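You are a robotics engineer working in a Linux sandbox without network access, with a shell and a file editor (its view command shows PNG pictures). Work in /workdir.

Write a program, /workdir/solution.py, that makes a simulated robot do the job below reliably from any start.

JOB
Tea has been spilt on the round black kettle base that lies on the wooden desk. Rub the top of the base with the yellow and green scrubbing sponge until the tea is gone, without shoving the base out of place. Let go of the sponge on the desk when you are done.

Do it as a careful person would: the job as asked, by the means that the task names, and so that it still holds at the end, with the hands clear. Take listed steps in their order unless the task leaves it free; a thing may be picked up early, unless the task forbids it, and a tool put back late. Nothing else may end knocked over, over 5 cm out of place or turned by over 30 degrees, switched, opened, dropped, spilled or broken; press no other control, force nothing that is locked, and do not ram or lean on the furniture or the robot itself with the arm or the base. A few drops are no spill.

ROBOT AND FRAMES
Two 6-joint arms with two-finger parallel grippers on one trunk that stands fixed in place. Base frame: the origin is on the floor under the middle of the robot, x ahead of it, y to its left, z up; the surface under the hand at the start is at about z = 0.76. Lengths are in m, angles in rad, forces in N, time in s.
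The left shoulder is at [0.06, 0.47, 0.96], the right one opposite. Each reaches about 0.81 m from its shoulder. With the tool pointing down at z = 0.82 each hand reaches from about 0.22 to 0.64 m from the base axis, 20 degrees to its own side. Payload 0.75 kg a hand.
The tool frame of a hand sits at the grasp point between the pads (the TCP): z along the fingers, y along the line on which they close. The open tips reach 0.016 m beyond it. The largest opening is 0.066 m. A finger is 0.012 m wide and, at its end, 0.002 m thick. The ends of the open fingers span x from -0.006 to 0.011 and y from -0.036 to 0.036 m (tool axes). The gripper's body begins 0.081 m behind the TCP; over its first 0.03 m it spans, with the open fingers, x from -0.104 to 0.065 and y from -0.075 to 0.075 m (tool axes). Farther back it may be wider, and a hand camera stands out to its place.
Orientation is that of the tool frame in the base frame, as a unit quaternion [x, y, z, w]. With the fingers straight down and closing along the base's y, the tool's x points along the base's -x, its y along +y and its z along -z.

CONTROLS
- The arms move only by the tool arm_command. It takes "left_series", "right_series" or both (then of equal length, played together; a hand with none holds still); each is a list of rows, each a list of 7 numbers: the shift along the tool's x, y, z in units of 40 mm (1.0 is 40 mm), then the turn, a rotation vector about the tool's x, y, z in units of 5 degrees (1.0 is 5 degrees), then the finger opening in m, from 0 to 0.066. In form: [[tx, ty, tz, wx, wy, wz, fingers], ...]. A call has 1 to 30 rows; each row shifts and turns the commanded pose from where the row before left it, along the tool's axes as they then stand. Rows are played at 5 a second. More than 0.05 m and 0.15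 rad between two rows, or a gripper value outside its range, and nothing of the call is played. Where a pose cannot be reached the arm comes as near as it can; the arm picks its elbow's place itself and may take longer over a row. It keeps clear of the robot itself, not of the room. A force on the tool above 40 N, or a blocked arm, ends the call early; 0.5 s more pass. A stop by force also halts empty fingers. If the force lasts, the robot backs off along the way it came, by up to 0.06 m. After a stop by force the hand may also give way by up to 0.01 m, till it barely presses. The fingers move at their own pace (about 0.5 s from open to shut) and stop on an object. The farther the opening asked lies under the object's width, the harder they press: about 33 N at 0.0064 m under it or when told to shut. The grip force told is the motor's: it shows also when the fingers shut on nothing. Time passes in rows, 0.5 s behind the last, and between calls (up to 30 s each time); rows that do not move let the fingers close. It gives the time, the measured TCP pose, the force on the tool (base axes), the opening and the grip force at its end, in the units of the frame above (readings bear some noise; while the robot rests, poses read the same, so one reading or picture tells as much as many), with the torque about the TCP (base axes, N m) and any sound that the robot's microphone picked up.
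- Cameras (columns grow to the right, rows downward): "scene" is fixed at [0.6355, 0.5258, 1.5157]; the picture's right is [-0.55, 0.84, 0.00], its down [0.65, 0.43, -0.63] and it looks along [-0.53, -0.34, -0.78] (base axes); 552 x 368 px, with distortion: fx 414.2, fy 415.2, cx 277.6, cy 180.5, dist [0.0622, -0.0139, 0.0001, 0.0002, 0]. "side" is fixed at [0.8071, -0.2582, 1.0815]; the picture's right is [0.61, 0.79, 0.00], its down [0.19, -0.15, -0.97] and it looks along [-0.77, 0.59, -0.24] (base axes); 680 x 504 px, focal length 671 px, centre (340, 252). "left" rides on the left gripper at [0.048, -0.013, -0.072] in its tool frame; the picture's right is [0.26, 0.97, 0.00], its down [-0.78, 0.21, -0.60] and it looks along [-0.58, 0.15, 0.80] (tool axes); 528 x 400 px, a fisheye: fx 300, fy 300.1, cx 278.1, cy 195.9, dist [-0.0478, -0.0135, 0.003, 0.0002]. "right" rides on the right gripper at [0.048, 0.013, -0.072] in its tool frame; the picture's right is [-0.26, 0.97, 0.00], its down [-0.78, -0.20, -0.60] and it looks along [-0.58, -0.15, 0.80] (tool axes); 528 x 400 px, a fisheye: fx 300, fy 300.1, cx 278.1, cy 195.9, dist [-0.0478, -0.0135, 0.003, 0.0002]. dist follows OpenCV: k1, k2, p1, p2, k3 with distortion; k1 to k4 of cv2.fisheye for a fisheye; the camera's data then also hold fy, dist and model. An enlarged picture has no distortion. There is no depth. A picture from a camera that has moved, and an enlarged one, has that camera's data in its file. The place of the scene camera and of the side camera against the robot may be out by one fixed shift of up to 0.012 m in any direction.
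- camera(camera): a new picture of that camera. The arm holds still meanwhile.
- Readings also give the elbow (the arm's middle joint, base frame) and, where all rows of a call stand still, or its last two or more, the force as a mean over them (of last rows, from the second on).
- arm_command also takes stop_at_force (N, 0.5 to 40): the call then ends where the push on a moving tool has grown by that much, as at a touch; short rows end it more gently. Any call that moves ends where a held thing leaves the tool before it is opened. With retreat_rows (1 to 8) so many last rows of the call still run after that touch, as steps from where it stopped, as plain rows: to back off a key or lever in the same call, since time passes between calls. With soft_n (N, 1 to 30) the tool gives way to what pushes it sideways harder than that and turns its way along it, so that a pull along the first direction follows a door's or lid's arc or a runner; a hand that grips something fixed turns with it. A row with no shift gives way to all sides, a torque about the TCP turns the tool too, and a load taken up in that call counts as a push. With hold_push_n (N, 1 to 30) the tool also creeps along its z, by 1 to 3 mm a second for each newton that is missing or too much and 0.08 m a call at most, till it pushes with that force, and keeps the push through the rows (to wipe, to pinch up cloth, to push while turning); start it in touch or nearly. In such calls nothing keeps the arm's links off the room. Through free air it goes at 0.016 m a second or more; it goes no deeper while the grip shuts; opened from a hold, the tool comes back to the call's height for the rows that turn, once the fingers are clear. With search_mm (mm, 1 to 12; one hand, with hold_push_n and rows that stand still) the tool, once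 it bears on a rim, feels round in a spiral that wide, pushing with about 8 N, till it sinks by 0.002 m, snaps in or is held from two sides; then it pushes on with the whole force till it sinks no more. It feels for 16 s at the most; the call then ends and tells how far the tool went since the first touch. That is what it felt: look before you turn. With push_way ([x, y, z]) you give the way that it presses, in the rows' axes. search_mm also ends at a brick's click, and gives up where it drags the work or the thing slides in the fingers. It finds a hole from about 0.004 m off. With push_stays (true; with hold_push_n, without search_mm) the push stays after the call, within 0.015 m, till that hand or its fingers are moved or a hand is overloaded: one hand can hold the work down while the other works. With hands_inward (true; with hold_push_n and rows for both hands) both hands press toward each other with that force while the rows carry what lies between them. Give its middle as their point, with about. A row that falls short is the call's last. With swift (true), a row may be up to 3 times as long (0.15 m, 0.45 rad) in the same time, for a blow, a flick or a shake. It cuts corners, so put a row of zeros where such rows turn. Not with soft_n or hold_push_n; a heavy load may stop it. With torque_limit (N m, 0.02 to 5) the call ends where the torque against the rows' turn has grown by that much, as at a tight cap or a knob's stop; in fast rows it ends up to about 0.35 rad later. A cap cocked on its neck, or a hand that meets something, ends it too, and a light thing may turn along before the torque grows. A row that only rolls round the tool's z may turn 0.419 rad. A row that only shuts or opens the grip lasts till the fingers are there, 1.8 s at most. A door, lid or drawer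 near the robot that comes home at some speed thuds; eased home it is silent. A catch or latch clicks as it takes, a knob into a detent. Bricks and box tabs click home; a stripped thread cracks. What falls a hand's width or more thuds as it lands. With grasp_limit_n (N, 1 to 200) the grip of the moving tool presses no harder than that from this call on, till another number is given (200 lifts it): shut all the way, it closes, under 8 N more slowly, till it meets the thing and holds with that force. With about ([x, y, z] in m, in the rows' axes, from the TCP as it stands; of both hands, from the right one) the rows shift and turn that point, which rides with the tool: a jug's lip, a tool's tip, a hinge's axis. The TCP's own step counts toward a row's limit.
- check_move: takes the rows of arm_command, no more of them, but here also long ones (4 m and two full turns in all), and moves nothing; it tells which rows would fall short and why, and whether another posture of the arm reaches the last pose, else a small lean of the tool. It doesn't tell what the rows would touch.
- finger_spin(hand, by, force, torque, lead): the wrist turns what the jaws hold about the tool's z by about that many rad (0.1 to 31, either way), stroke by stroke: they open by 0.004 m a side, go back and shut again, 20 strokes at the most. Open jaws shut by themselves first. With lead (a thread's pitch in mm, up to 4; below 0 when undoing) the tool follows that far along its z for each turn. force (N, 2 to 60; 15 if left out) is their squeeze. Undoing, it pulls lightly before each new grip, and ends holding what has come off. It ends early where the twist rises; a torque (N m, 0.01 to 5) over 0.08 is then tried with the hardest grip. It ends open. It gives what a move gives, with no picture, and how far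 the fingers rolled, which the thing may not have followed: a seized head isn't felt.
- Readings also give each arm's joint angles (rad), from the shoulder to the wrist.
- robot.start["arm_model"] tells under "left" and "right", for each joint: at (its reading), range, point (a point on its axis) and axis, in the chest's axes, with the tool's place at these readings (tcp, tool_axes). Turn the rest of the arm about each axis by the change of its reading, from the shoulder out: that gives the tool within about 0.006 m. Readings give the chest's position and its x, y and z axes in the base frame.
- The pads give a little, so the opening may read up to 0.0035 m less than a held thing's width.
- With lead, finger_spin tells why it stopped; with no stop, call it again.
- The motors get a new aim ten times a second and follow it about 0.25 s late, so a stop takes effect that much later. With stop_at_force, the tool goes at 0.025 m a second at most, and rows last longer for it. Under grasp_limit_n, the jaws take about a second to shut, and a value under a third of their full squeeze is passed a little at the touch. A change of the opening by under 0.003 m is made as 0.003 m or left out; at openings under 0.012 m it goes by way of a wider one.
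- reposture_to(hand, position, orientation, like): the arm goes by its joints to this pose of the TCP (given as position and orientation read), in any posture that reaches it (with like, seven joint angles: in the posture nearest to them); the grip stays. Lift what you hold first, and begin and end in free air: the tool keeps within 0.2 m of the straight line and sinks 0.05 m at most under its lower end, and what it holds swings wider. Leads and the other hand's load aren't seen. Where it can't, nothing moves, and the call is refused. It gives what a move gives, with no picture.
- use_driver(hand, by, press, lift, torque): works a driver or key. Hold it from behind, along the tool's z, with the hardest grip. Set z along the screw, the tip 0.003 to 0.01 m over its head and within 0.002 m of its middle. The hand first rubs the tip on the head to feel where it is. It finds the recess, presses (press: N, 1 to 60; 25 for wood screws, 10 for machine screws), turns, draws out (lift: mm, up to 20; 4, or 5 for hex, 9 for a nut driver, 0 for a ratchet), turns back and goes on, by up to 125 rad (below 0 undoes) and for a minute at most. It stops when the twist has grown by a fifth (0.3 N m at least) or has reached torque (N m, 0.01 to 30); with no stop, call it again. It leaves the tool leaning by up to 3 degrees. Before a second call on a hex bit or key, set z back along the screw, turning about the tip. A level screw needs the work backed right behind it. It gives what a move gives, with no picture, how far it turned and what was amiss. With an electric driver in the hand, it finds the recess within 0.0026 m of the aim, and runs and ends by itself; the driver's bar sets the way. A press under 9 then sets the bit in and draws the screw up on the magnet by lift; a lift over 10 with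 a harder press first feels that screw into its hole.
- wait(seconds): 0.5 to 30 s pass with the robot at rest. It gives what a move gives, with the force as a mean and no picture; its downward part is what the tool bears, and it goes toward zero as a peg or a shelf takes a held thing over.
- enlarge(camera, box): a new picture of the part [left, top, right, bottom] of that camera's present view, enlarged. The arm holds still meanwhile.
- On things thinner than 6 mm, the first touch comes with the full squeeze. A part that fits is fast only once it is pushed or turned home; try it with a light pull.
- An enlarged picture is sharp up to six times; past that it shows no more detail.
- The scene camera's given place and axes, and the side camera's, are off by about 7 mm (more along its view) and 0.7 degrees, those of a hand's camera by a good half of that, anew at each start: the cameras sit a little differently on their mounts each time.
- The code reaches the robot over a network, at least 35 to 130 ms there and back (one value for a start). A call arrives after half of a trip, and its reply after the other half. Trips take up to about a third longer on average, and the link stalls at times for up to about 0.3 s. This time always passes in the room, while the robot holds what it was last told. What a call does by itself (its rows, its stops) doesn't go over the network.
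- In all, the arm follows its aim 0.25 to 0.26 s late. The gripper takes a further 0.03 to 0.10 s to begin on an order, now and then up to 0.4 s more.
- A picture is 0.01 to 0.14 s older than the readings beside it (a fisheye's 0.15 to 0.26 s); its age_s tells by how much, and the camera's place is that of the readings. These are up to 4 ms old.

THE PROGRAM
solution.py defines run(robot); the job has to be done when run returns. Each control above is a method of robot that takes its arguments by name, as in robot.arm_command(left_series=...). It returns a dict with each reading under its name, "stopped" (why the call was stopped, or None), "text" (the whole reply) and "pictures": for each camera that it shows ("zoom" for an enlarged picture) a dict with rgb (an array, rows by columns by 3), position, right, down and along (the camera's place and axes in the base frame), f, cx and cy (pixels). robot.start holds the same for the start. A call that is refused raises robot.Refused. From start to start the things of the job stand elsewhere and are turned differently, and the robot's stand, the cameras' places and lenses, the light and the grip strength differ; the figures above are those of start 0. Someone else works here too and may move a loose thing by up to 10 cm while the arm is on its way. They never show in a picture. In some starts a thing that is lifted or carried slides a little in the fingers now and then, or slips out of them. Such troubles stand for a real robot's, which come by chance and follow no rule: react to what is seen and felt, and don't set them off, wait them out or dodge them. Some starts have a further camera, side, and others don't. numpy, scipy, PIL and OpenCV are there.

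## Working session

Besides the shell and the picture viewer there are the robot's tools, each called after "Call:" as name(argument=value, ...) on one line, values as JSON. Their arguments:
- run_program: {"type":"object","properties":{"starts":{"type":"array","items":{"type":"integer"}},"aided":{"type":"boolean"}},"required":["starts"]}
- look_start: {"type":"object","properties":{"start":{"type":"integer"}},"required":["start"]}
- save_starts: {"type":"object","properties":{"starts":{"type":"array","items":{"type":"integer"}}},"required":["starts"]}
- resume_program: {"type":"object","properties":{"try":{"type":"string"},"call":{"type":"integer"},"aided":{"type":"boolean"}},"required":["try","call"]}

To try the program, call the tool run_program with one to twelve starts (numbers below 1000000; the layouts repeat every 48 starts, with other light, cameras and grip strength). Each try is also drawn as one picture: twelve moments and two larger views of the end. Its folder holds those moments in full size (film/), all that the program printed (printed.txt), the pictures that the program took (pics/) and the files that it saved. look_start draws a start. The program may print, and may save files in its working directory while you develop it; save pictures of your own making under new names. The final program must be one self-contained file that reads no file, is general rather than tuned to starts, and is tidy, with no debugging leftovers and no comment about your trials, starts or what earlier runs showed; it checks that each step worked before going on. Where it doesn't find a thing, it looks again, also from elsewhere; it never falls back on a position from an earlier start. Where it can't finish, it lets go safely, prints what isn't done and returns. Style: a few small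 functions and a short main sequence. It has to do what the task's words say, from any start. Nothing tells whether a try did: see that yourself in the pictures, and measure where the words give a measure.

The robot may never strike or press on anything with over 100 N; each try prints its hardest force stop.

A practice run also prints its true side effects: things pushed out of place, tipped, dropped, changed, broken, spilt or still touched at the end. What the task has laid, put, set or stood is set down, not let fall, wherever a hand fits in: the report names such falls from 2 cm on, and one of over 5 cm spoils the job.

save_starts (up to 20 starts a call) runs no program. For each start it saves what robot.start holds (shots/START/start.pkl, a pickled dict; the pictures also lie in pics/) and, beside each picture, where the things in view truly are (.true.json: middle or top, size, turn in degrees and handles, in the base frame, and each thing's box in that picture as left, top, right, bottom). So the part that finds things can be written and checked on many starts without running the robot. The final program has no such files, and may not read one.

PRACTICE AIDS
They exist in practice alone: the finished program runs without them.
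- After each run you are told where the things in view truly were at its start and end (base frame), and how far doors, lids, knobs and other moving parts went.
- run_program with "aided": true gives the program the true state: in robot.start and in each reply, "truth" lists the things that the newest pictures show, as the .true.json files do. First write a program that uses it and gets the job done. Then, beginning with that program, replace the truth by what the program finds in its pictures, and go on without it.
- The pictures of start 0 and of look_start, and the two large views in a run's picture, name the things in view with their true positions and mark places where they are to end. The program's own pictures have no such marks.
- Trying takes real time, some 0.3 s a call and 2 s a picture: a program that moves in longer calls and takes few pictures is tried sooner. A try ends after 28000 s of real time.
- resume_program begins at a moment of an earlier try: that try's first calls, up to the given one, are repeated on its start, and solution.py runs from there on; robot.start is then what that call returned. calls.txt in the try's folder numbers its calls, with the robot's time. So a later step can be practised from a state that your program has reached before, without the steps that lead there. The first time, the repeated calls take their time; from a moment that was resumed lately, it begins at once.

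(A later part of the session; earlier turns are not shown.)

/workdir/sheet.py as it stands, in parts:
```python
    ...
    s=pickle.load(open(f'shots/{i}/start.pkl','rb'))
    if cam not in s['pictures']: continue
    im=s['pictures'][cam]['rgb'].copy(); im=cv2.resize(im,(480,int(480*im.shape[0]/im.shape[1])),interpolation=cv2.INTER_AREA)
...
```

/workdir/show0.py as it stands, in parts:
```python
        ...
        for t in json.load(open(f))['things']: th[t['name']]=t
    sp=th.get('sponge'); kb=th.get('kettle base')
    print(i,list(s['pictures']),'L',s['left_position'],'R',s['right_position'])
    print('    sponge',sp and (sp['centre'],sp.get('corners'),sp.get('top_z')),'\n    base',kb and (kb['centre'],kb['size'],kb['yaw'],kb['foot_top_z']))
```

View /workdir/my/s1.png

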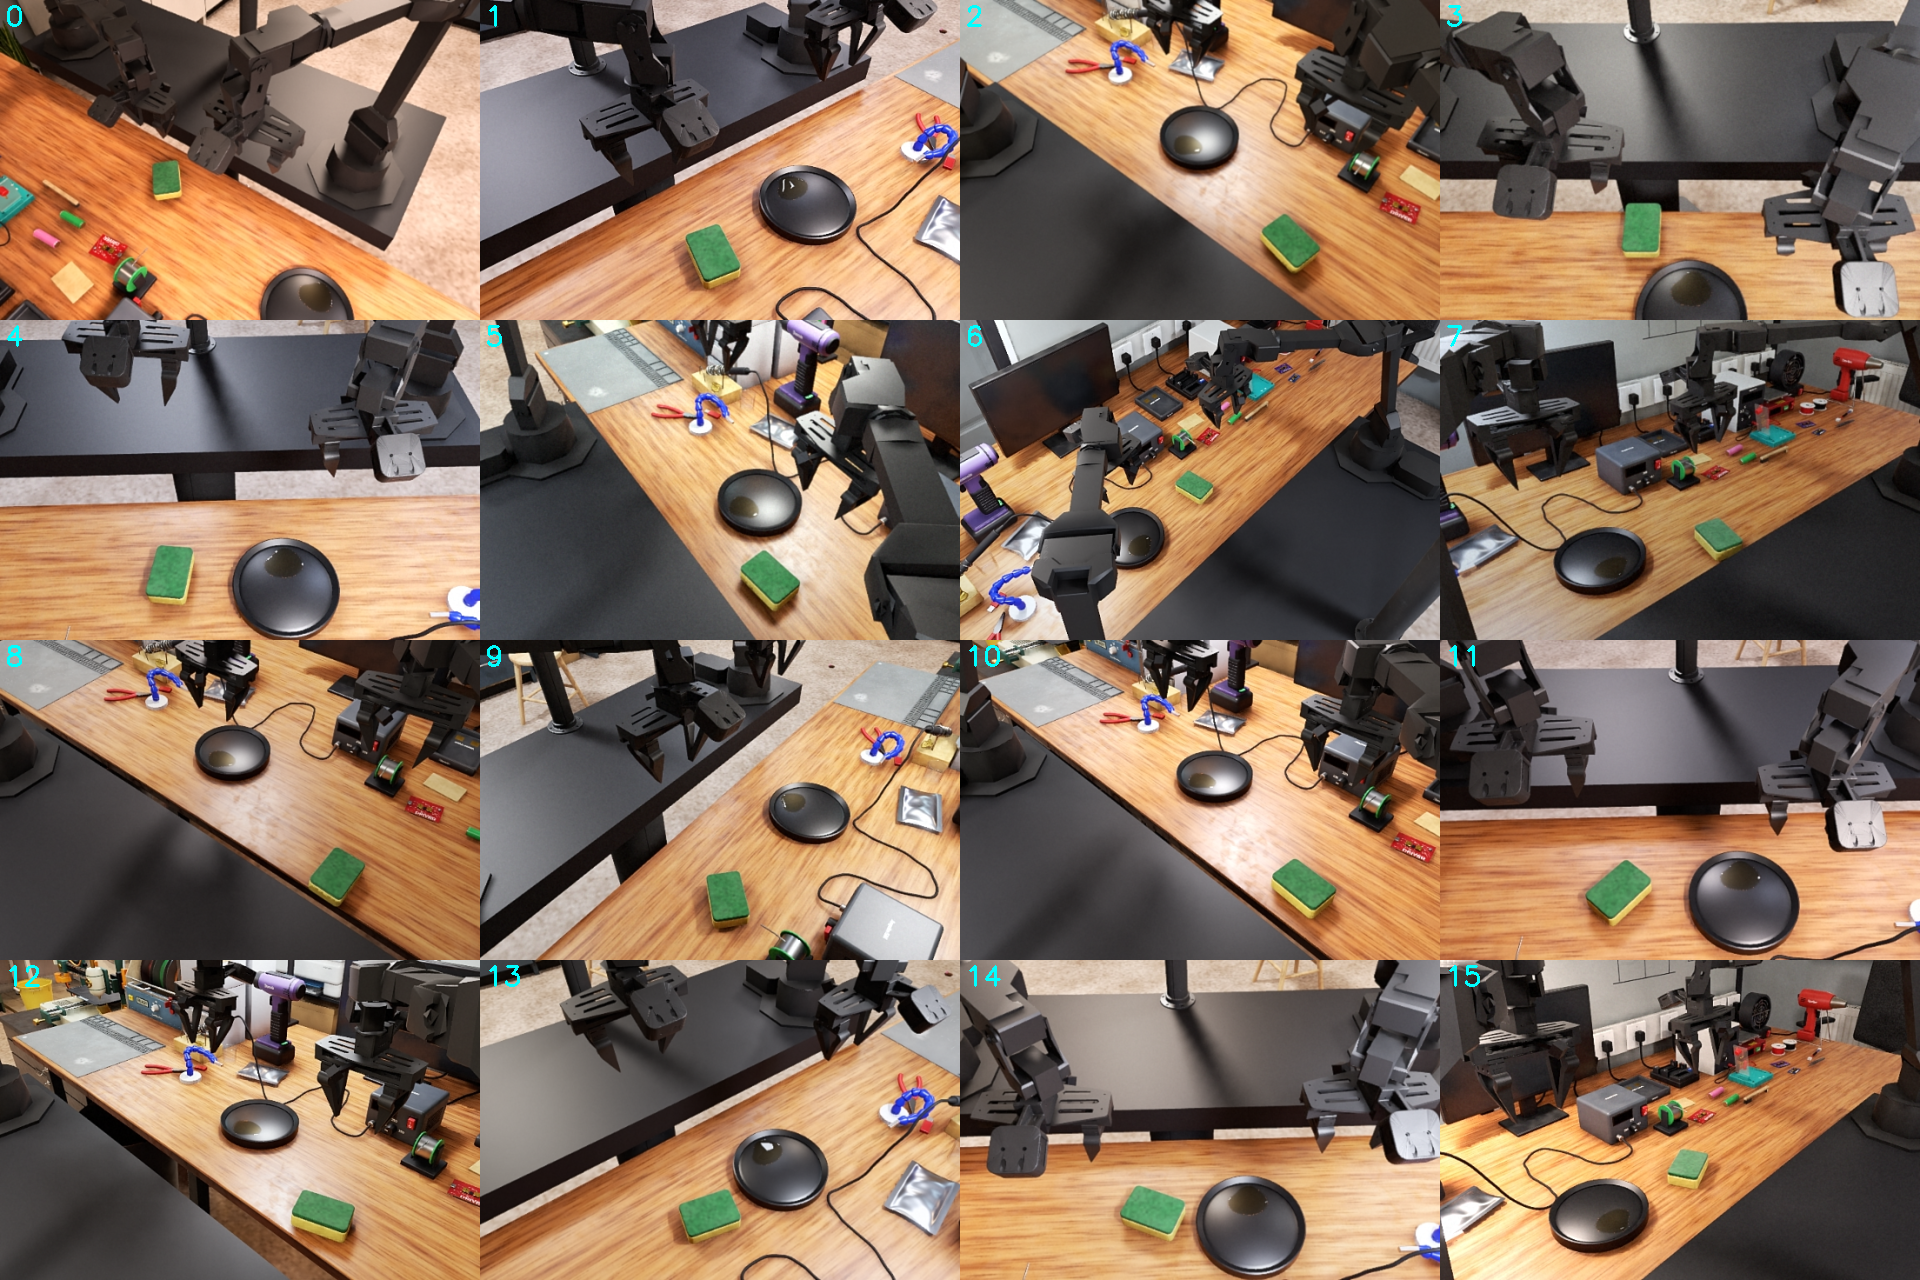

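View /workdir/my/l1.png

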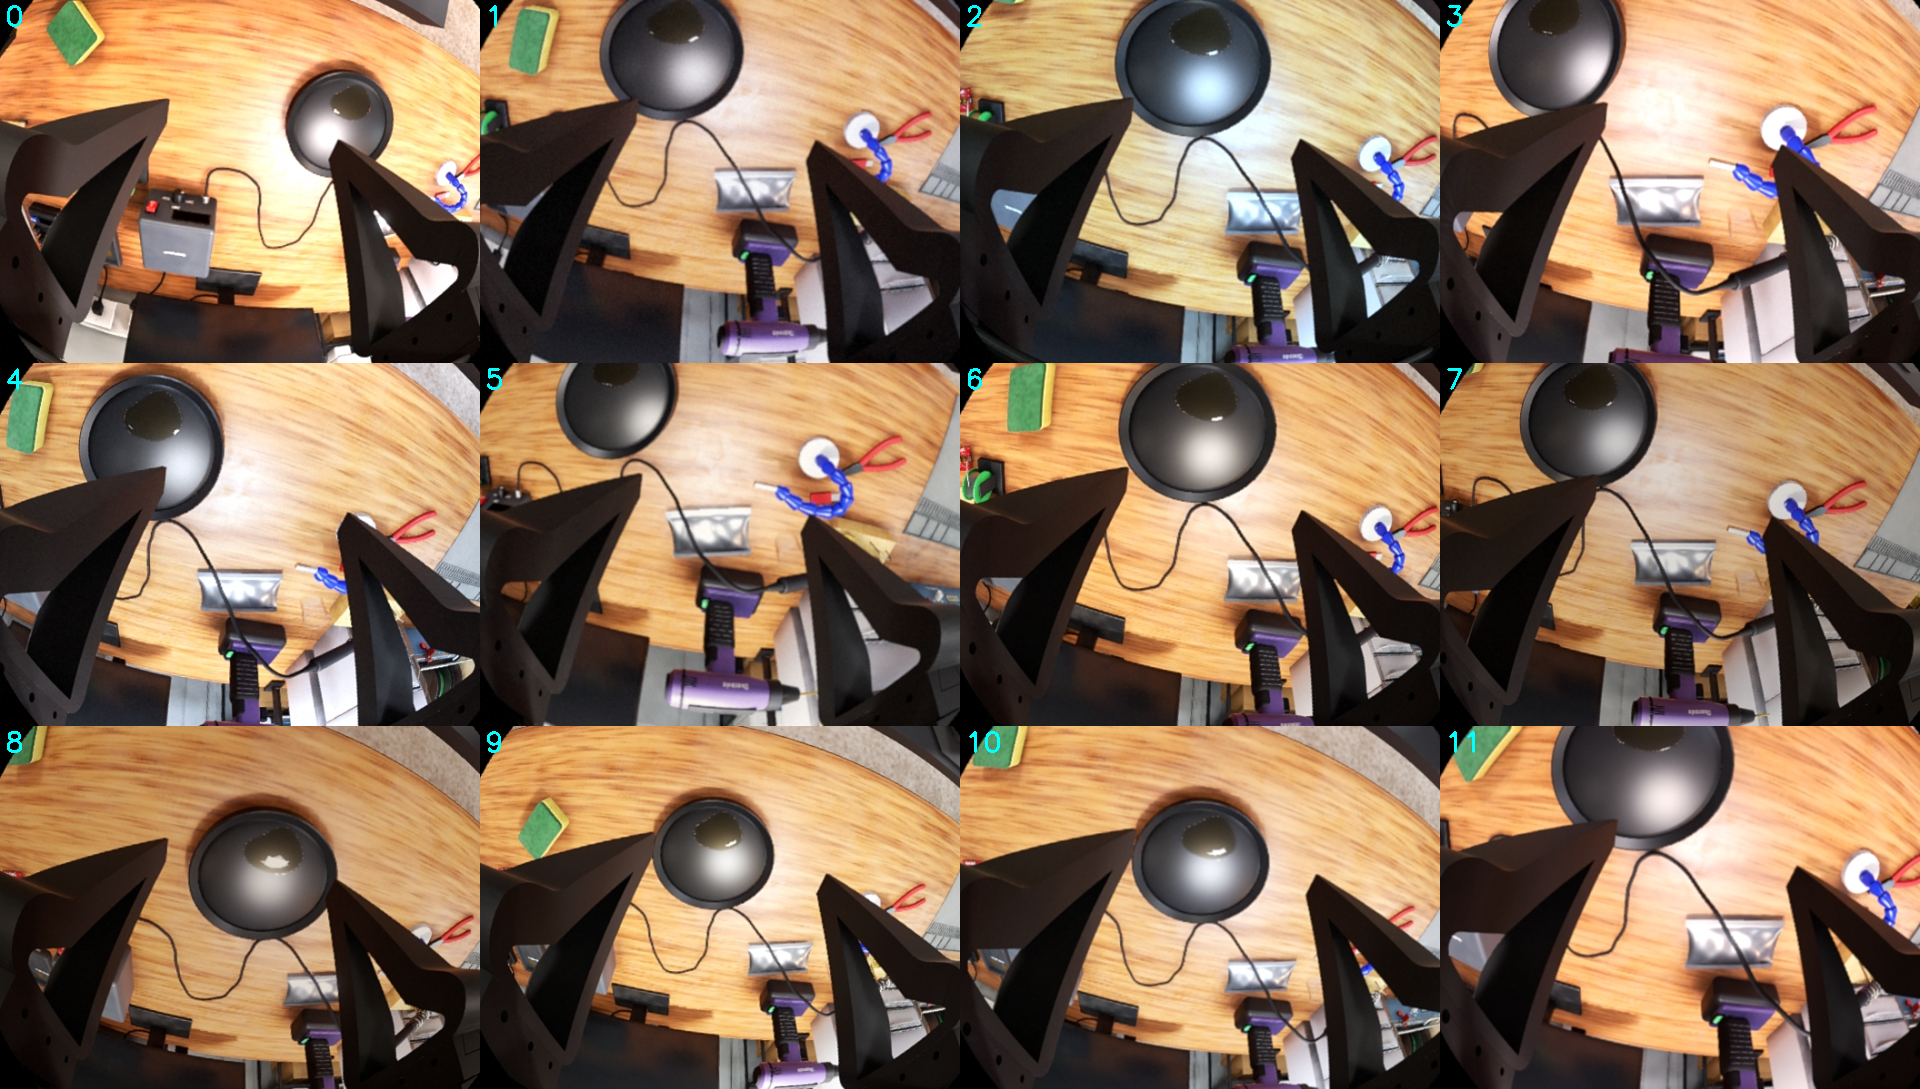

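```bash
cd /workdir; cat > lib_dev.py <<'E'
import pickle, json, glob, os, numpy as np
def load(i):
    s=pickle.load(open(f'/workdir/shots/{i}/start.pkl','rb'))
    th={}
    for f in glob.glob(f'/workdir/shots/{i}/pics/*.true.json'):
        for t in json.load(open(f))['things']: th[t['name']]=t
    return s,th
def ids(): return sorted(int(d) for d in os.listdir('/workdir/shots'))
def sponge_yaw(t):
    c=np.array(t['corners'])[:,:2]; e=np.roll(c,-1,0)-c; l=np.linalg.norm(e,axis=1); k=l.argmax()
    return (np.degrees(np.arctan2(e[k,1],e[k,0]))+90)%180-90, l
E
cat > show1.py <<'E'
from lib_dev import *
names=set()
for i in ids():
    s,th=load(i); names|=set(th)
    sp=th.get('sponge'); kb=th.get('kettle base'); y,l=sponge_yaw(sp)
    st=th.get('soldering station')
    print(i,len(s['pictures']),'sp',sp['centre'],round(y),np.round(l[:2],3),'kb',kb['centre'],kb['size'][0],'d',np.round(np.subtract(kb['centre'],sp['centre'])[:2],2),'stn',st and st['centre'][:2], 'scene',s['pictures']['scene']['position'].round(2), 'side',s['pictures']['side']['position'].round(2) if 'side' in s['pictures'] else None)
print(names)
E
python3 show1.py
```

```text
0 4 sp [0.297, 0.082, 0.776] 44 [0.06 0.09] kb [0.39, 0.52, 0.771] 0.179 d [0.09 0.44] stn [0.624, 0.29] scene [0.64 0.53 1.52] side [ 0.81 -0.26  1.08]
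1 4 sp [0.381, -0.045, 0.776] -13 [0.089 0.059] kb [0.39, 0.17, 0.771] 0.179 d [0.01 0.22] stn [0.623, -0.06] scene [ 0.7  -0.26  1.37] side [-0.21  0.48  1.21]
2 4 sp [0.288, -0.133, 0.776] 77 [0.059 0.089] kb [0.39, 0.17, 0.771] 0.179 d [0.1 0.3] stn [0.623, -0.06] scene [-0.11 -0.24  1.5 ] side [0.18 0.68 1.1 ]
3 4 sp [0.29, 0.03, 0.776] 0 [0.06 0.09] kb [0.44, 0.12, 0.771] 0.179 d [0.15 0.09] stn None scene [0.64 0.12 1.48] side [ 0.52 -0.49  1.07]
4 4 sp [0.414, -0.027, 0.776] -7 [0.09  0.059] kb [0.44, 0.17, 0.771] 0.179 d [0.03 0.2 ] stn None scene [0.78 0.1  1.45] side [ 0.59 -0.87  1.22]
5 4 sp [0.284, -0.046, 0.776] -84 [0.09 0.06] kb [0.39, 0.12, 0.771] 0.179 d [0.11 0.17] stn [0.623, -0.11] scene [-0.01 -0.34  1.45] side [-0.28  0.55  1.14]
6 4 sp [0.383, -0.066, 0.776] 6 [0.06 0.09] kb [0.39, 0.17, 0.771] 0.179 d [0.01 0.24] stn [0.623, -0.06] scene [-0.17  0.51  1.74] side [ 0.76 -0.43  1.04]
7 4 sp [0.28, -0.049, 0.776] -11 [0.09 0.06] kb [0.39, 0.17, 0.771] 0.179 d [0.11 0.22] stn [0.623, -0.06] scene [-0.23  0.46  1.34] side [-0.12 -0.5   1.11]
8 4 sp [0.285, -0.2, 0.776] -1 [0.06  0.089] kb [0.44, 0.17, 0.771] 0.179 d [0.16 0.37] stn [0.673, -0.06] scene [-0.16 -0.33  1.45] side [0.64 0.54 1.17]
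9 4 sp [0.431, -0.13, 0.776] -42 [0.089 0.059] kb [0.44, 0.17, 0.771] 0.179 d [0.01 0.3 ] stn [0.673, -0.06] scene [ 0.65 -0.45  1.38] side [0.87 0.39 1.16]
10 4 sp [0.311, -0.174, 0.776] 86 [0.06 0.09] kb [0.44, 0.17, 0.771] 0.179 d [0.13 0.34] stn [0.673, -0.06] scene [-0.15 -0.4   1.39] side [ 0.63 -0.53  1.22]
11 4 sp [0.373, -0.135, 0.776] -44 [0.089 0.059] kb [0.39, 0.07, 0.771] 0.179 d [0.02 0.2 ] stn [0.623, -0.16] scene [ 0.76 -0.05  1.41] side [-0.1   0.5   1.17]
12 4 sp [0.352, -0.158, 0.776] -71 [0.09 0.06] kb [0.49, 0.12, 0.771] 0.179 d [0.14 0.28] stn [0.723, -0.11] scene [-0.11 -0.44  1.32] side [0.59 0.58 1.09]
13 4 sp [0.399, -0.05, 0.776] 76 [0.06 0.09] kb [0.39, 0.12, 0.771] 0.179 d [-0.01  0.17] stn None scene [ 0.71 -0.23  1.4 ] side [-0.17 -0.48  1.04]
14 4 sp [0.366, -0.042, 0.776] 66 [0.06 0.09] kb [0.39, 0.12, 0.771] 0.179 d [0.02 0.16] stn [0.623, -0.11] scene [0.74 0.03 1.41] side [-0.2   0.49  1.18]
15 4 sp [0.358, -0.091, 0.776] -65 [0.089 0.06 ] kb [0.39, 0.12, 0.771] 0.179 d [0.03 0.21] stn [0.623, -0.11] scene [-0.13  0.47  1.31] side [-0.13 -0.54  1.1 ]
16 4 sp [0.334, -0.165, 0.776] -13 [0.089 0.06 ] kb [0.44, 0.07, 0.771] 0.179 d [0.11 0.24] stn [0.673, -0.16] scene [0.62 0.4  1.3 ] side [ 0.08 -0.69  1.09]
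17 4 sp [0.306, -0.206, 0.776] 17 [0.061 0.09 ] kb [0.39, 0.12, 0.771] 0.179 d [0.08 0.33] stn [0.623, -0.11] scene [-0.11 -0.33  1.49] side [0.84 0.24 1.2 ]
18 4 sp [0.358, -0.047, 0.776] 16 [0.06  0.089] kb [0.39, 0.17, 0.771] 0.179 d [0.03 0.22] stn None scene [0.74 0.12 1.46] side [ 0.4  -0.56  1.16]
19 4 sp [0.334, -0.169, 0.776] 83 [0.06 0.09] kb [0.44, 0.17, 0.771] 0.179 d [0.11 0.34] stn [0.673, -0.06] scene [0.66 0.15 1.49] side [-0.31 -0.44  1.09]
20 4 sp [0.348, -0.136, 0.776] -84 [0.09 0.06] kb [0.39, 0.17, 0.771] 0.179 d [0.04 0.31] stn [0.623, -0.06] scene [ 0.8  -0.26  1.27] side [-0.18 -0.53  1.13]
21 4 sp [0.346, 0.009, 0.776] -82 [0.09 0.06] kb [0.39, 0.17, 0.771] 0.179 d [0.04 0.16] stn None scene [ 0.67 -0.13  1.4 ] side [-0.03 -0.47  1.17]
22 4 sp [0.387, -0.119, 0.776] 1 [0.06  0.089] kb [0.54, 0.17, 0.771] 0.179 d [0.15 0.29] stn None scene [0.52 0.59 1.28] side [-0.12 -0.48  1.16]
23 4 sp [0.285, -0.189, 0.776] -76 [0.09 0.06] kb [0.39, 0.07, 0.771] 0.179 d [0.11 0.26] stn [0.623, -0.16] scene [ 0.7  -0.18  1.5 ] side [-0.34 -0.47  1.23]
24 4 sp [0.426, -0.098, 0.776] -48 [0.089 0.059] kb [0.44, 0.17, 0.771] 0.179 d [0.01 0.27] stn None scene [ 0.87 -0.99  1.84] side [0.95 0.31 1.29]
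25 4 sp [0.372, -0.175, 0.776] 87 [0.06  0.089] kb [0.39, 0.07, 0.771] 0.179 d [0.02 0.24] stn [0.623, -0.16] scene [-0.19 -0.37  1.36] side [ 0.28 -0.71  1.17]
26 4 sp [0.333, -0.085, 0.776] -3 [0.089 0.06 ] kb [0.39, 0.07, 0.771] 0.179 d [0.06 0.16] stn [0.623, -0.16] scene [-0.17 -0.38  1.3 ] side [0.32 0.65 1.06]
27 4 sp [0.453, -0.053, 0.776] 39 [0.06 0.09] kb [0.44, 0.12, 0.771] 0.179 d [-0.01  0.17] stn None scene [0.85 0.04 1.39] side [ 0.74 -0.51  1.07]
28 4 sp [0.235, -0.065, 0.776] -74 [0.09  0.059] kb [0.39, 0.12, 0.771] 0.179 d [0.16 0.18] stn None scene [ 0.68 -0.16  1.36] side [ 0.24 -0.91  1.34]
29 4 sp [0.295, -0.126, 0.776] -40 [0.09 0.06] kb [0.44, 0.17, 0.771] 0.179 d [0.15 0.3 ] stn None scene [-0.1  -0.39  1.41] side [ 0.51 -0.6   1.14]
30 4 sp [0.395, -0.134, 0.776] 45 [0.06 0.09] kb [0.54, 0.17, 0.771] 0.179 d [0.15 0.3 ] stn None scene [ 0.78 -0.15  1.46] side [0.92 0.4  1.14]
31 4 sp [0.305, -0.118, 0.776] -65 [0.089 0.06 ] kb [0.44, 0.17, 0.771] 0.179 d [0.14 0.29] stn [0.673, -0.06] scene [-0.14 -0.38  1.39] side [0.83 0.24 1.22]
32 4 sp [0.31, -0.121, 0.776] -53 [0.09 0.06] kb [0.39, 0.12, 0.771] 0.179 d [0.08 0.24] stn [0.623, -0.11] scene [ 0.67 -0.01  1.45] side [-0.16  0.52  1.18]
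33 4 sp [0.454, -0.169, 0.776] -56 [0.09 0.06] kb [0.44, 0.17, 0.771] 0.179 d [-0.01  0.34] stn [0.673, -0.06] scene [ 0.59 -0.5   1.42] side [0.3  0.68 1.2 ]
34 4 sp [0.404, -0.084, 0.776] -38 [0.09 0.06] kb [0.39, 0.12, 0.771] 0.179 d [-0.01  0.2 ] stn [0.623, -0.11] scene [0.03 0.4  1.46] side [0.6  0.59 1.18]
35 4 sp [0.333, -0.102, 0.776] 89 [0.089 0.06 ] kb [0.44, 0.07, 0.771] 0.179 d [0.11 0.17] stn [0.673, -0.16] scene [0.89 0.51 1.49] side [-0.17 -0.48  1.17]
36 4 sp [0.39, -0.176, 0.776] -40 [0.089 0.061] kb [0.44, 0.12, 0.771] 0.179 d [0.05 0.3 ] stn None scene [0.7  0.36 1.37] side [ 0.77 -0.52  1.14]
37 4 sp [0.385, -0.185, 0.776] -74 [0.09  0.059] kb [0.44, 0.07, 0.771] 0.179 d [0.05 0.26] stn [0.673, -0.16] scene [0.83 0.21 1.32] side [0.66 0.82 1.36]
38 4 sp [0.393, -0.132, 0.776] -70 [0.089 0.06 ] kb [0.39, 0.07, 0.771] 0.179 d [-0.   0.2] stn [0.623, -0.16] scene [0.72 0.32 1.29] side [ 0.24 -0.69  1.18]
39 4 sp [0.378, -0.147, 0.776] -27 [0.09 0.06] kb [0.49, 0.12, 0.771] 0.179 d [0.11 0.27] stn None scene [ 0.29 -0.52  1.41] side [ 0.89 -0.33  1.13]
40 4 sp [0.347, -0.055, 0.776] -25 [0.089 0.06 ] kb [0.39, 0.12, 0.771] 0.179 d [0.04 0.18] stn [0.623, -0.11] scene [0.   0.3  1.45] side [-0.17 -0.47  1.14]
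41 4 sp [0.445, -0.165, 0.776] 22 [0.061 0.09 ] kb [0.49, 0.22, 0.771] 0.179 d [0.04 0.38] stn None scene [ 0.7  -0.23  1.53] side [ 0.51 -0.67  1.14]
42 4 sp [0.424, -0.052, 0.776] -84 [0.09  0.059] kb [0.39, 0.12, 0.771] 0.179 d [-0.03  0.17] stn [0.623, -0.11] scene [-0.15  0.47  1.27] side [ 0.64 -0.52  1.16]
43 4 sp [0.402, -0.128, 0.776] 41 [0.06  0.089] kb [0.54, 0.17, 0.771] 0.179 d [0.14 0.3 ] stn None scene [ 0.66 -0.49  1.31] side [0.32 0.68 1.14]
44 4 sp [0.353, -0.077, 0.776] 37 [0.06 0.09] kb [0.39, 0.17, 0.771] 0.179 d [0.04 0.25] stn [0.623, -0.06] scene [-0.03  0.36  1.5 ] side [ 0.75 -0.4   1.14]
45 4 sp [0.327, -0.147, 0.776] -41 [0.089 0.06 ] kb [0.39, 0.12, 0.771] 0.179 d [0.06 0.27] stn [0.623, -0.11] scene [-0.14 -0.51  1.27] side [0.73 0.46 1.08]Traceback (most recent call last):
  File "/workdir/show1.py", line 7, in <module>
    print(i,len(s['pictures']),'sp',sp['centre'],round(y),np.round(l[:2],3),'kb',kb['centre'],kb['size'][0],'d',np.round(np.subtract(kb['centre'],sp['centre'])[:2],2),'stn',st and st['centre'][:2], 'scene',s['pictures']['scene']['position'].round(2), 'side',s['pictures']['side']['position'].round(2) if 'side' in s['pictures'] else None)
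                                                                                 ~~^^^^^^^^^^
TypeError: 'NoneType' object is not subscriptable
```

View /workdir/my/r1.png

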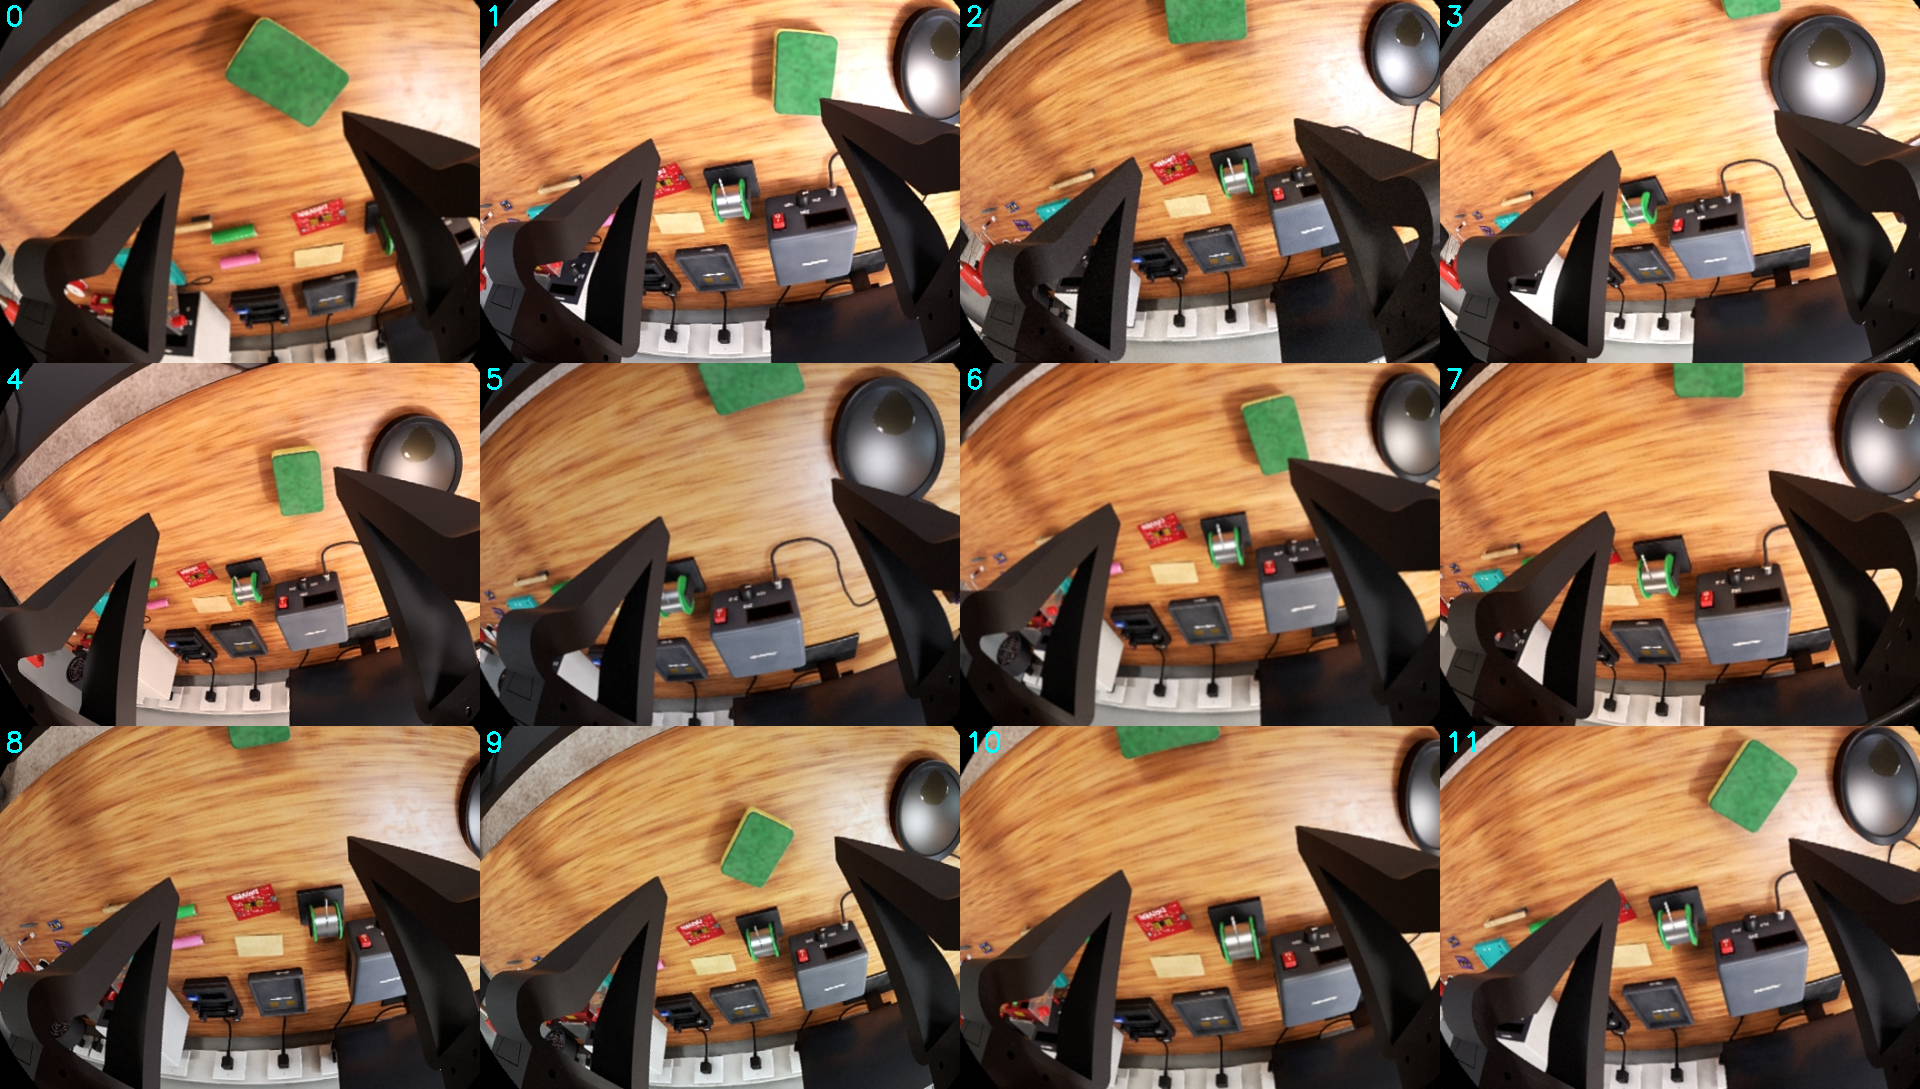

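```bash
cd /workdir; cat > show1.py <<'E'
from lib_dev import *
names=set()
for i in ids():
    s,th=load(i); names|=set(th)
    if i<46: continue
    sp=th.get('sponge'); kb=th.get('kettle base'); y,l=sponge_yaw(sp)
    print(i,len(s['pictures']),'sp',sp['centre'],round(y),np.round(l[:2],3),'kb',kb and kb['centre'], 'scene',s['pictures']['scene']['position'].round(2), 'L',s['left_position'],'R',s['right_position'], s['chest position'])
print(names)
s,th=load(1)
for k,t in th.items(): print(k,t.get('centre'),t.get('size'),t.get('top_z'),t.get('foot_top_z'),t.get('corners'))
E
python3 show1.py; python3 - <<'E'
import pickle,cv2,numpy as np
rows=[]
for i in (46,47):
    s=pickle.load(open(f'/workdir/shots/{i}/start.pkl','rb'))
    rows.append(np.hstack([cv2.resize(s['pictures'][c]['rgb'],(480,360)) for c in ('scene','side','left','right')]))
cv2.imwrite('/workdir/my/a.png',np.vstack(rows)[...,::-1])
E
```

```text
46 4 sp [0.43, 0.795, 0.776] -29 [0.06 0.09] kb None scene [1.   0.54 1.45] L [0.3276, 0.3491, 1.0645] R [0.3537, 0.0067, 0.9757] [0.0, 0.0002, 0.96]
47 4 sp [0.416, -0.126, 0.776] 53 [0.06 0.09] kb [0.49, 0.22, 0.771] scene [0.74 0.11 1.52] L [0.4053, 0.2512, 1.0411] R [0.336, -0.1108, 0.9949] [0.0001, 0.0, 0.9598]
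48 4 sp [0.297, 0.082, 0.776] 44 [0.06 0.09] kb [0.39, 0.52, 0.771] scene [0.65 0.59 1.47] L [0.3451, 0.41, 1.0316] R [0.2843, 0.0537, 0.9404] [0.0001, -0.0002, 0.9602]
49 4 sp [0.381, -0.045, 0.776] -13 [0.089 0.059] kb [0.39, 0.17, 0.771] scene [-0.12  0.5   1.29] L [0.3996, 0.2067, 0.9988] R [0.2862, -0.0475, 1.0637] [-0.0, -0.0, 0.9599]
96 4 sp [0.297, 0.082, 0.776] 44 [0.06 0.09] kb [0.39, 0.52, 0.771] scene [ 0.75 -0.19  1.33] L [0.2919, 0.4203, 0.9792] R [0.2884, 0.0217, 0.9413] [0.0002, 0.0001, 0.9601]
97 4 sp [0.381, -0.045, 0.776] -13 [0.089 0.059] kb [0.39, 0.17, 0.771] scene [ 0.75 -0.31  1.27] L [0.3575, 0.2177, 1.0521] R [0.3363, -0.1098, 0.9795] [0.0001, -0.0, 0.9599]
144 4 sp [0.297, 0.082, 0.776] 44 [0.06 0.09] kb [0.39, 0.52, 0.771] scene [0.83 0.62 1.79] L [0.3262, 0.4762, 1.0079] R [0.2895, 0.0037, 1.0561] [0.0, 0.0, 0.96]
1000 4 sp [0.347, -0.055, 0.776] -25 [0.089 0.06 ] kb [0.39, 0.12, 0.771] scene [-0.02  0.43  1.41] L [0.3696, 0.1951, 0.9993] R [0.3937, -0.1397, 0.966] [-0.0001, -0.0001, 0.9599]
1001 4 sp [0.445, -0.165, 0.776] 22 [0.061 0.09 ] kb [0.49, 0.22, 0.771] scene [0.88 0.27 1.37] L [0.3784, 0.1774, 0.9773] R [0.3346, -0.1157, 0.9852] [0.0, 0.0001, 0.96]
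5002 4 sp [0.311, -0.174, 0.776] 86 [0.06 0.09] kb [0.44, 0.17, 0.771] scene [0.79 0.21 1.32] L [0.3222, 0.1469, 1.0433] R [0.366, -0.2024, 1.0039] [0.0001, -0.0001, 0.96]
5003 4 sp [0.373, -0.135, 0.776] -44 [0.089 0.059] kb [0.39, 0.07, 0.771] scene [ 0.66 -0.15  1.49] L [0.3438, 0.084, 1.043] R [0.3137, -0.1643, 1.0678] [-0.0, -0.0, 0.9599]
5004 4 sp [0.352, -0.158, 0.776] -71 [0.09 0.06] kb [0.49, 0.12, 0.771] scene [ 0.68 -0.38  1.37] L [0.3344, 0.1173, 1.0542] R [0.3278, -0.1338, 1.0353] [-0.0003, 0.0, 0.96]
{'needle-nose pliers', 'usb stick', 'soldering station power switch', 'soldering station heat dial', 'test cradle', 'reflow hot plate power switch', 'iron cord', 'drill charging dock', 'kettle base', 'parts bag', 'red test lead', 'sponge', 'test cradle clamp', 'small monitor', 'small measuring cup', 'sensor board', 'drill chuck', 'solder reel', 'soldering iron', 'tweezers', 'gooseneck holder', 'paint marker', 'cordless drill trigger', 'black banana plug', 'iron stand', 'flux brush', 'black test lead', 'soldering station', 'reflow hot plate start button', 'plywood tag', 'cell charger test button', 'screwdriver', 'cordless drill', 'spliced lead', 'red banana plug', 'wire reel', 'blinker board', 'lithium cell', 'driver board'}
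sponge [0.381, -0.045, 0.776] None 0.792 None [[0.431, -0.026, 0.763], [0.344, -0.006, 0.763], [0.331, -0.064, 0.777], [0.418, -0.084, 0.789]]
kettle base [0.39, 0.17, 0.771] [0.179, 0.179, 0.023] None [0.76, 0.783] None
soldering station power switch [0.56, -0.104, 0.819] None None None None
solder reel [0.512, -0.16, 0.796] [0.07, 0.085, 0.072] None [0.76, 0.832] None
soldering station heat dial [0.556, -0.066, 0.788] None None None None
iron cord [0.554, 0.177, 0.795] None 0.94 None [[0.674, 0.115, 0.762], [0.527, 0.397, 0.929], [0.527, 0.397, 0.929], [0.512, -0.017, 0.768]]
driver board [0.505, -0.26, 0.764] [0.07, 0.05, 0.008] None [0.76, 0.768] None
gooseneck holder [0.443, 0.439, 0.801] [0.129, 0.096, 0.082] None [0.76, 0.842] None
soldering station [0.623, -0.06, 0.805] [0.125, 0.143, 0.09] None [0.76, 0.85] None
soldering iron [0.541, 0.513, 0.869] [0.019, 0.019, 0.225] None [0.809, 0.929] None
parts bag [0.585, 0.34, 0.77] [0.13, 0.09, 0.02] None [0.76, 0.78] None
plywood tag [0.595, -0.27, 0.762] [0.08, 0.05, 0.005] None [0.76, 0.765] None
lithium cell [0.498, -0.381, 0.769] [0.065, 0.019, 0.018] None [0.757, 0.78] None
cordless drill trigger [0.69, 0.407, 0.935] None None None None
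usb stick [0.484, 0.499, 0.764] [0.048, 0.018, 0.008] None [0.76, 0.768] None
cordless drill [0.69, 0.384, 0.885] [0.08, 0.155, 0.251] None [0.76, 1.011] None
```

View /workdir/my/a.png

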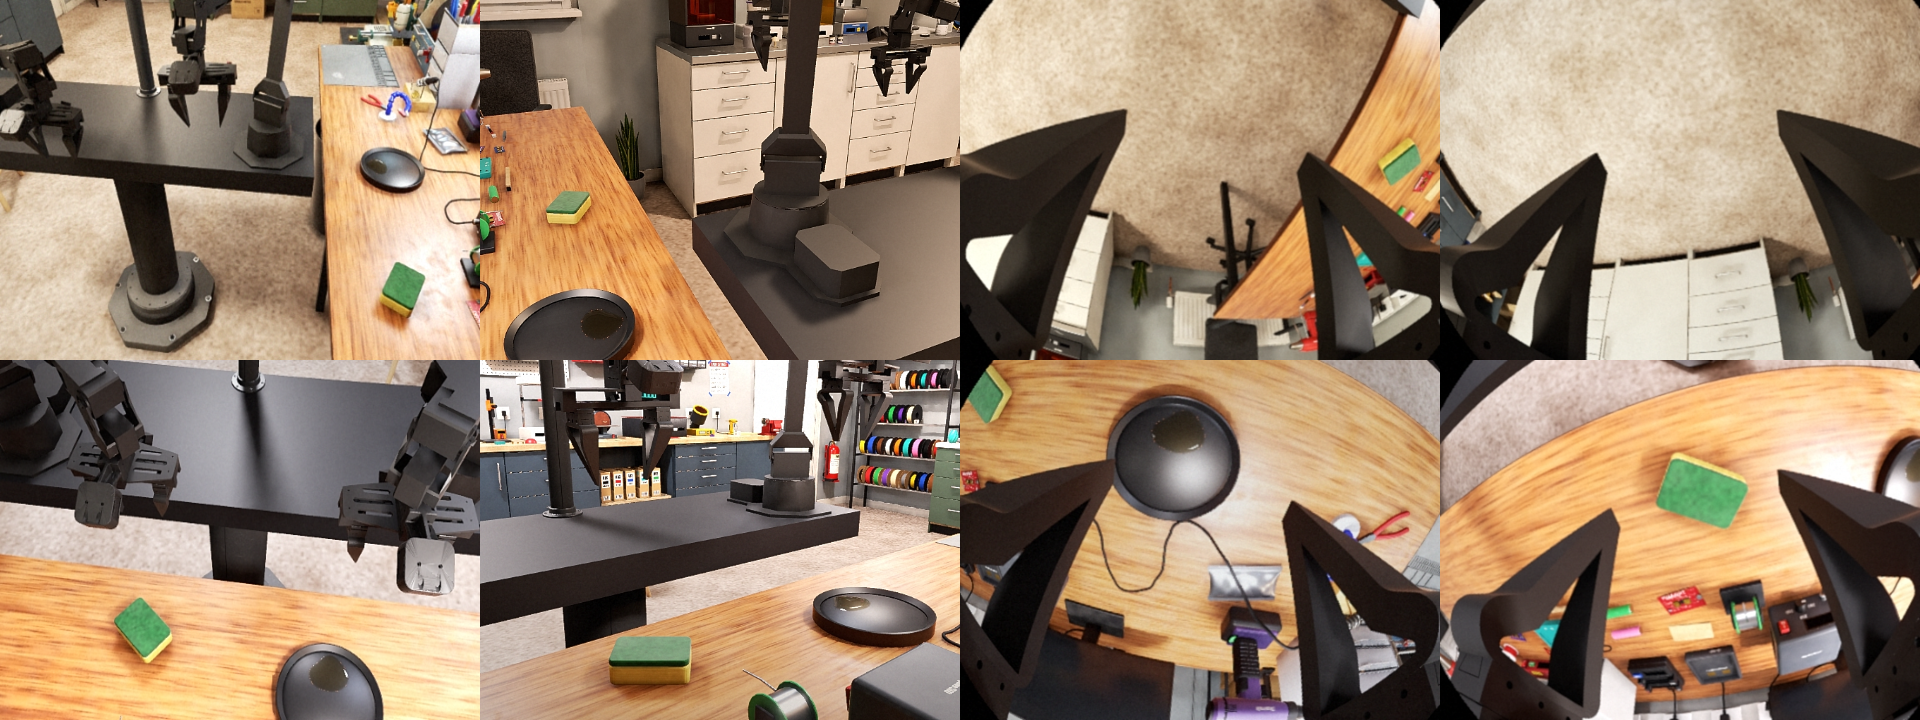

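```bash
cd /workdir; cat > devarm.py <<'E'
import numpy as np, pickle
from scipy.spatial.transform import Rotation as Rot
np.set_printoptions(precision=4,suppress=True,linewidth=160)
def down(yaw):
    """fingers down, tool -x pointing along yaw"""
    c,s=np.cos(yaw),np.sin(yaw)
    return np.array([[-c,-s,0],[-s,c,0],[0,0,-1.]])
class Arm:
    def __init__(s,robot,side):
        s.r=robot; s.side=side; s.take(robot.start); s.cp,s.cR=s.p.copy(),s.R.copy(); s.g=0.066; s.log=[]
    def take(s,o):
        s.o=o; s.p=np.array(o[s.side+'_position']); s.R=Rot.from_quat(o[s.side+'_orientation']).as_matrix()
        s.F=np.array(o[s.side+'_contact_force']); s.op=o[s.side+'_opening']; s.gf=o[s.side+'_finger_force']
    def rows(s,path):
        p,R=s.cp,s.cR; out=[]
        for q,Q in path:
            out.append([*(R.T@(q-p)/0.04),*(Rot.from_matrix(R.T@Q).as_rotvec()/np.radians(5)),s.g]); p,R=q,Q
        return [[float(x) for x in r] for r in out]
    def play(s,path,tag='',**k):
        for i in range(0,len(path),30):
            o=s.r.arm_command(**{s.side+'_series':s.rows(path[i:i+30])},**k); s.cp,s.cR=path[i:i+30][-1]; s.take(o)
            s.say(tag)
            if o['stopped']: break
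        return o
    def say(s,tag=''):
        print(f"{tag:8s} t={s.o['t']:.1f} p={s.p} d={(s.p-s.cp)*1000} dR={np.degrees(Rot.from_matrix(s.R@s.cR.T).as_rotvec()).round(1)} F={s.F} op={s.op} gf={s.gf} {s.o['stopped'] or ''}")
    def go(s,p=None,R=None,step=0.03,tag='',hold=0,**k):
        p=s.cp if p is None else np.array(p,float); R=s.cR if R is None else R
        w=Rot.from_matrix(s.cR.T@R).as_rotvec()
        n=max(1,int(np.ceil(max(np.linalg.norm(p-s.cp)/step,np.linalg.norm(w)/0.14))))
        path=[(s.cp+(p-s.cp)*i/n,s.cR@Rot.from_rotvec(w*i/n).as_matrix()) for i in range(1,n+1)]
        return s.play(path+[path[-1]]*hold,tag,**k)
    def snap(s,cam=None,tag=''):
        o=s.r.camera(camera=cam or s.side); s.log.append((tag,o)); pickle.dump(s.log,open('log.pkl','wb')); return o
def truth(o,name):
    t=o.get('truth')
    if isinstance(t,dict): t=t.get('things',t)
    for x in t or []:
        if x['name']==name: return x
def syaw(t):
    c=np.array(t['corners'])[:,:2]; e=np.roll(c,-1,0)-c; k=np.linalg.norm(e,axis=1).argmax()
    return (np.arctan2(e[k,1],e[k,0])+np.pi/2)%np.pi-np.pi/2
E
cat > solution.py <<'E'
import sys; sys.path.insert(0,'/workdir')
from devarm import *
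def run(robot):
    print(type(robot.start['truth']), str(robot.start['truth'])[:300])
    a=Arm(robot,'left')
    sp=truth(robot.start,'sponge'); c=np.array(sp['centre']); y=syaw(sp)
    o=a.go([c[0],c[1],0.95],down(y),tag='above'); print(o['text']); print(o.keys(), o['pictures'].keys())
    a.go(tag='still',hold=2); a.go(tag='still',hold=2)
    a.snap(tag='h95')
    for z in (0.88,0.84,0.82):
        a.go([c[0],c[1],z],tag='down'); a.snap(tag=f'h{z}')
    a.snap('side'); a.snap('scene')
    for d in ([0,0.003,0],[0,0.003,0],[0,0.003,0],[0,-0.003,0],[0,-0.003,0],[0,-0.003,0],[0.003,0,0],[0.003,0,0],[-0.003,0,0],[-0.003,0,0],[0,0,0.003],[0,0,0.003],[0,0,0.003],[0,0,-0.003],[0,0,-0.003],[0,0,-0.003]):
        a.go(a.cp+d,tag=str(d))
    a.snap()
E
```

```text
(no output)
```

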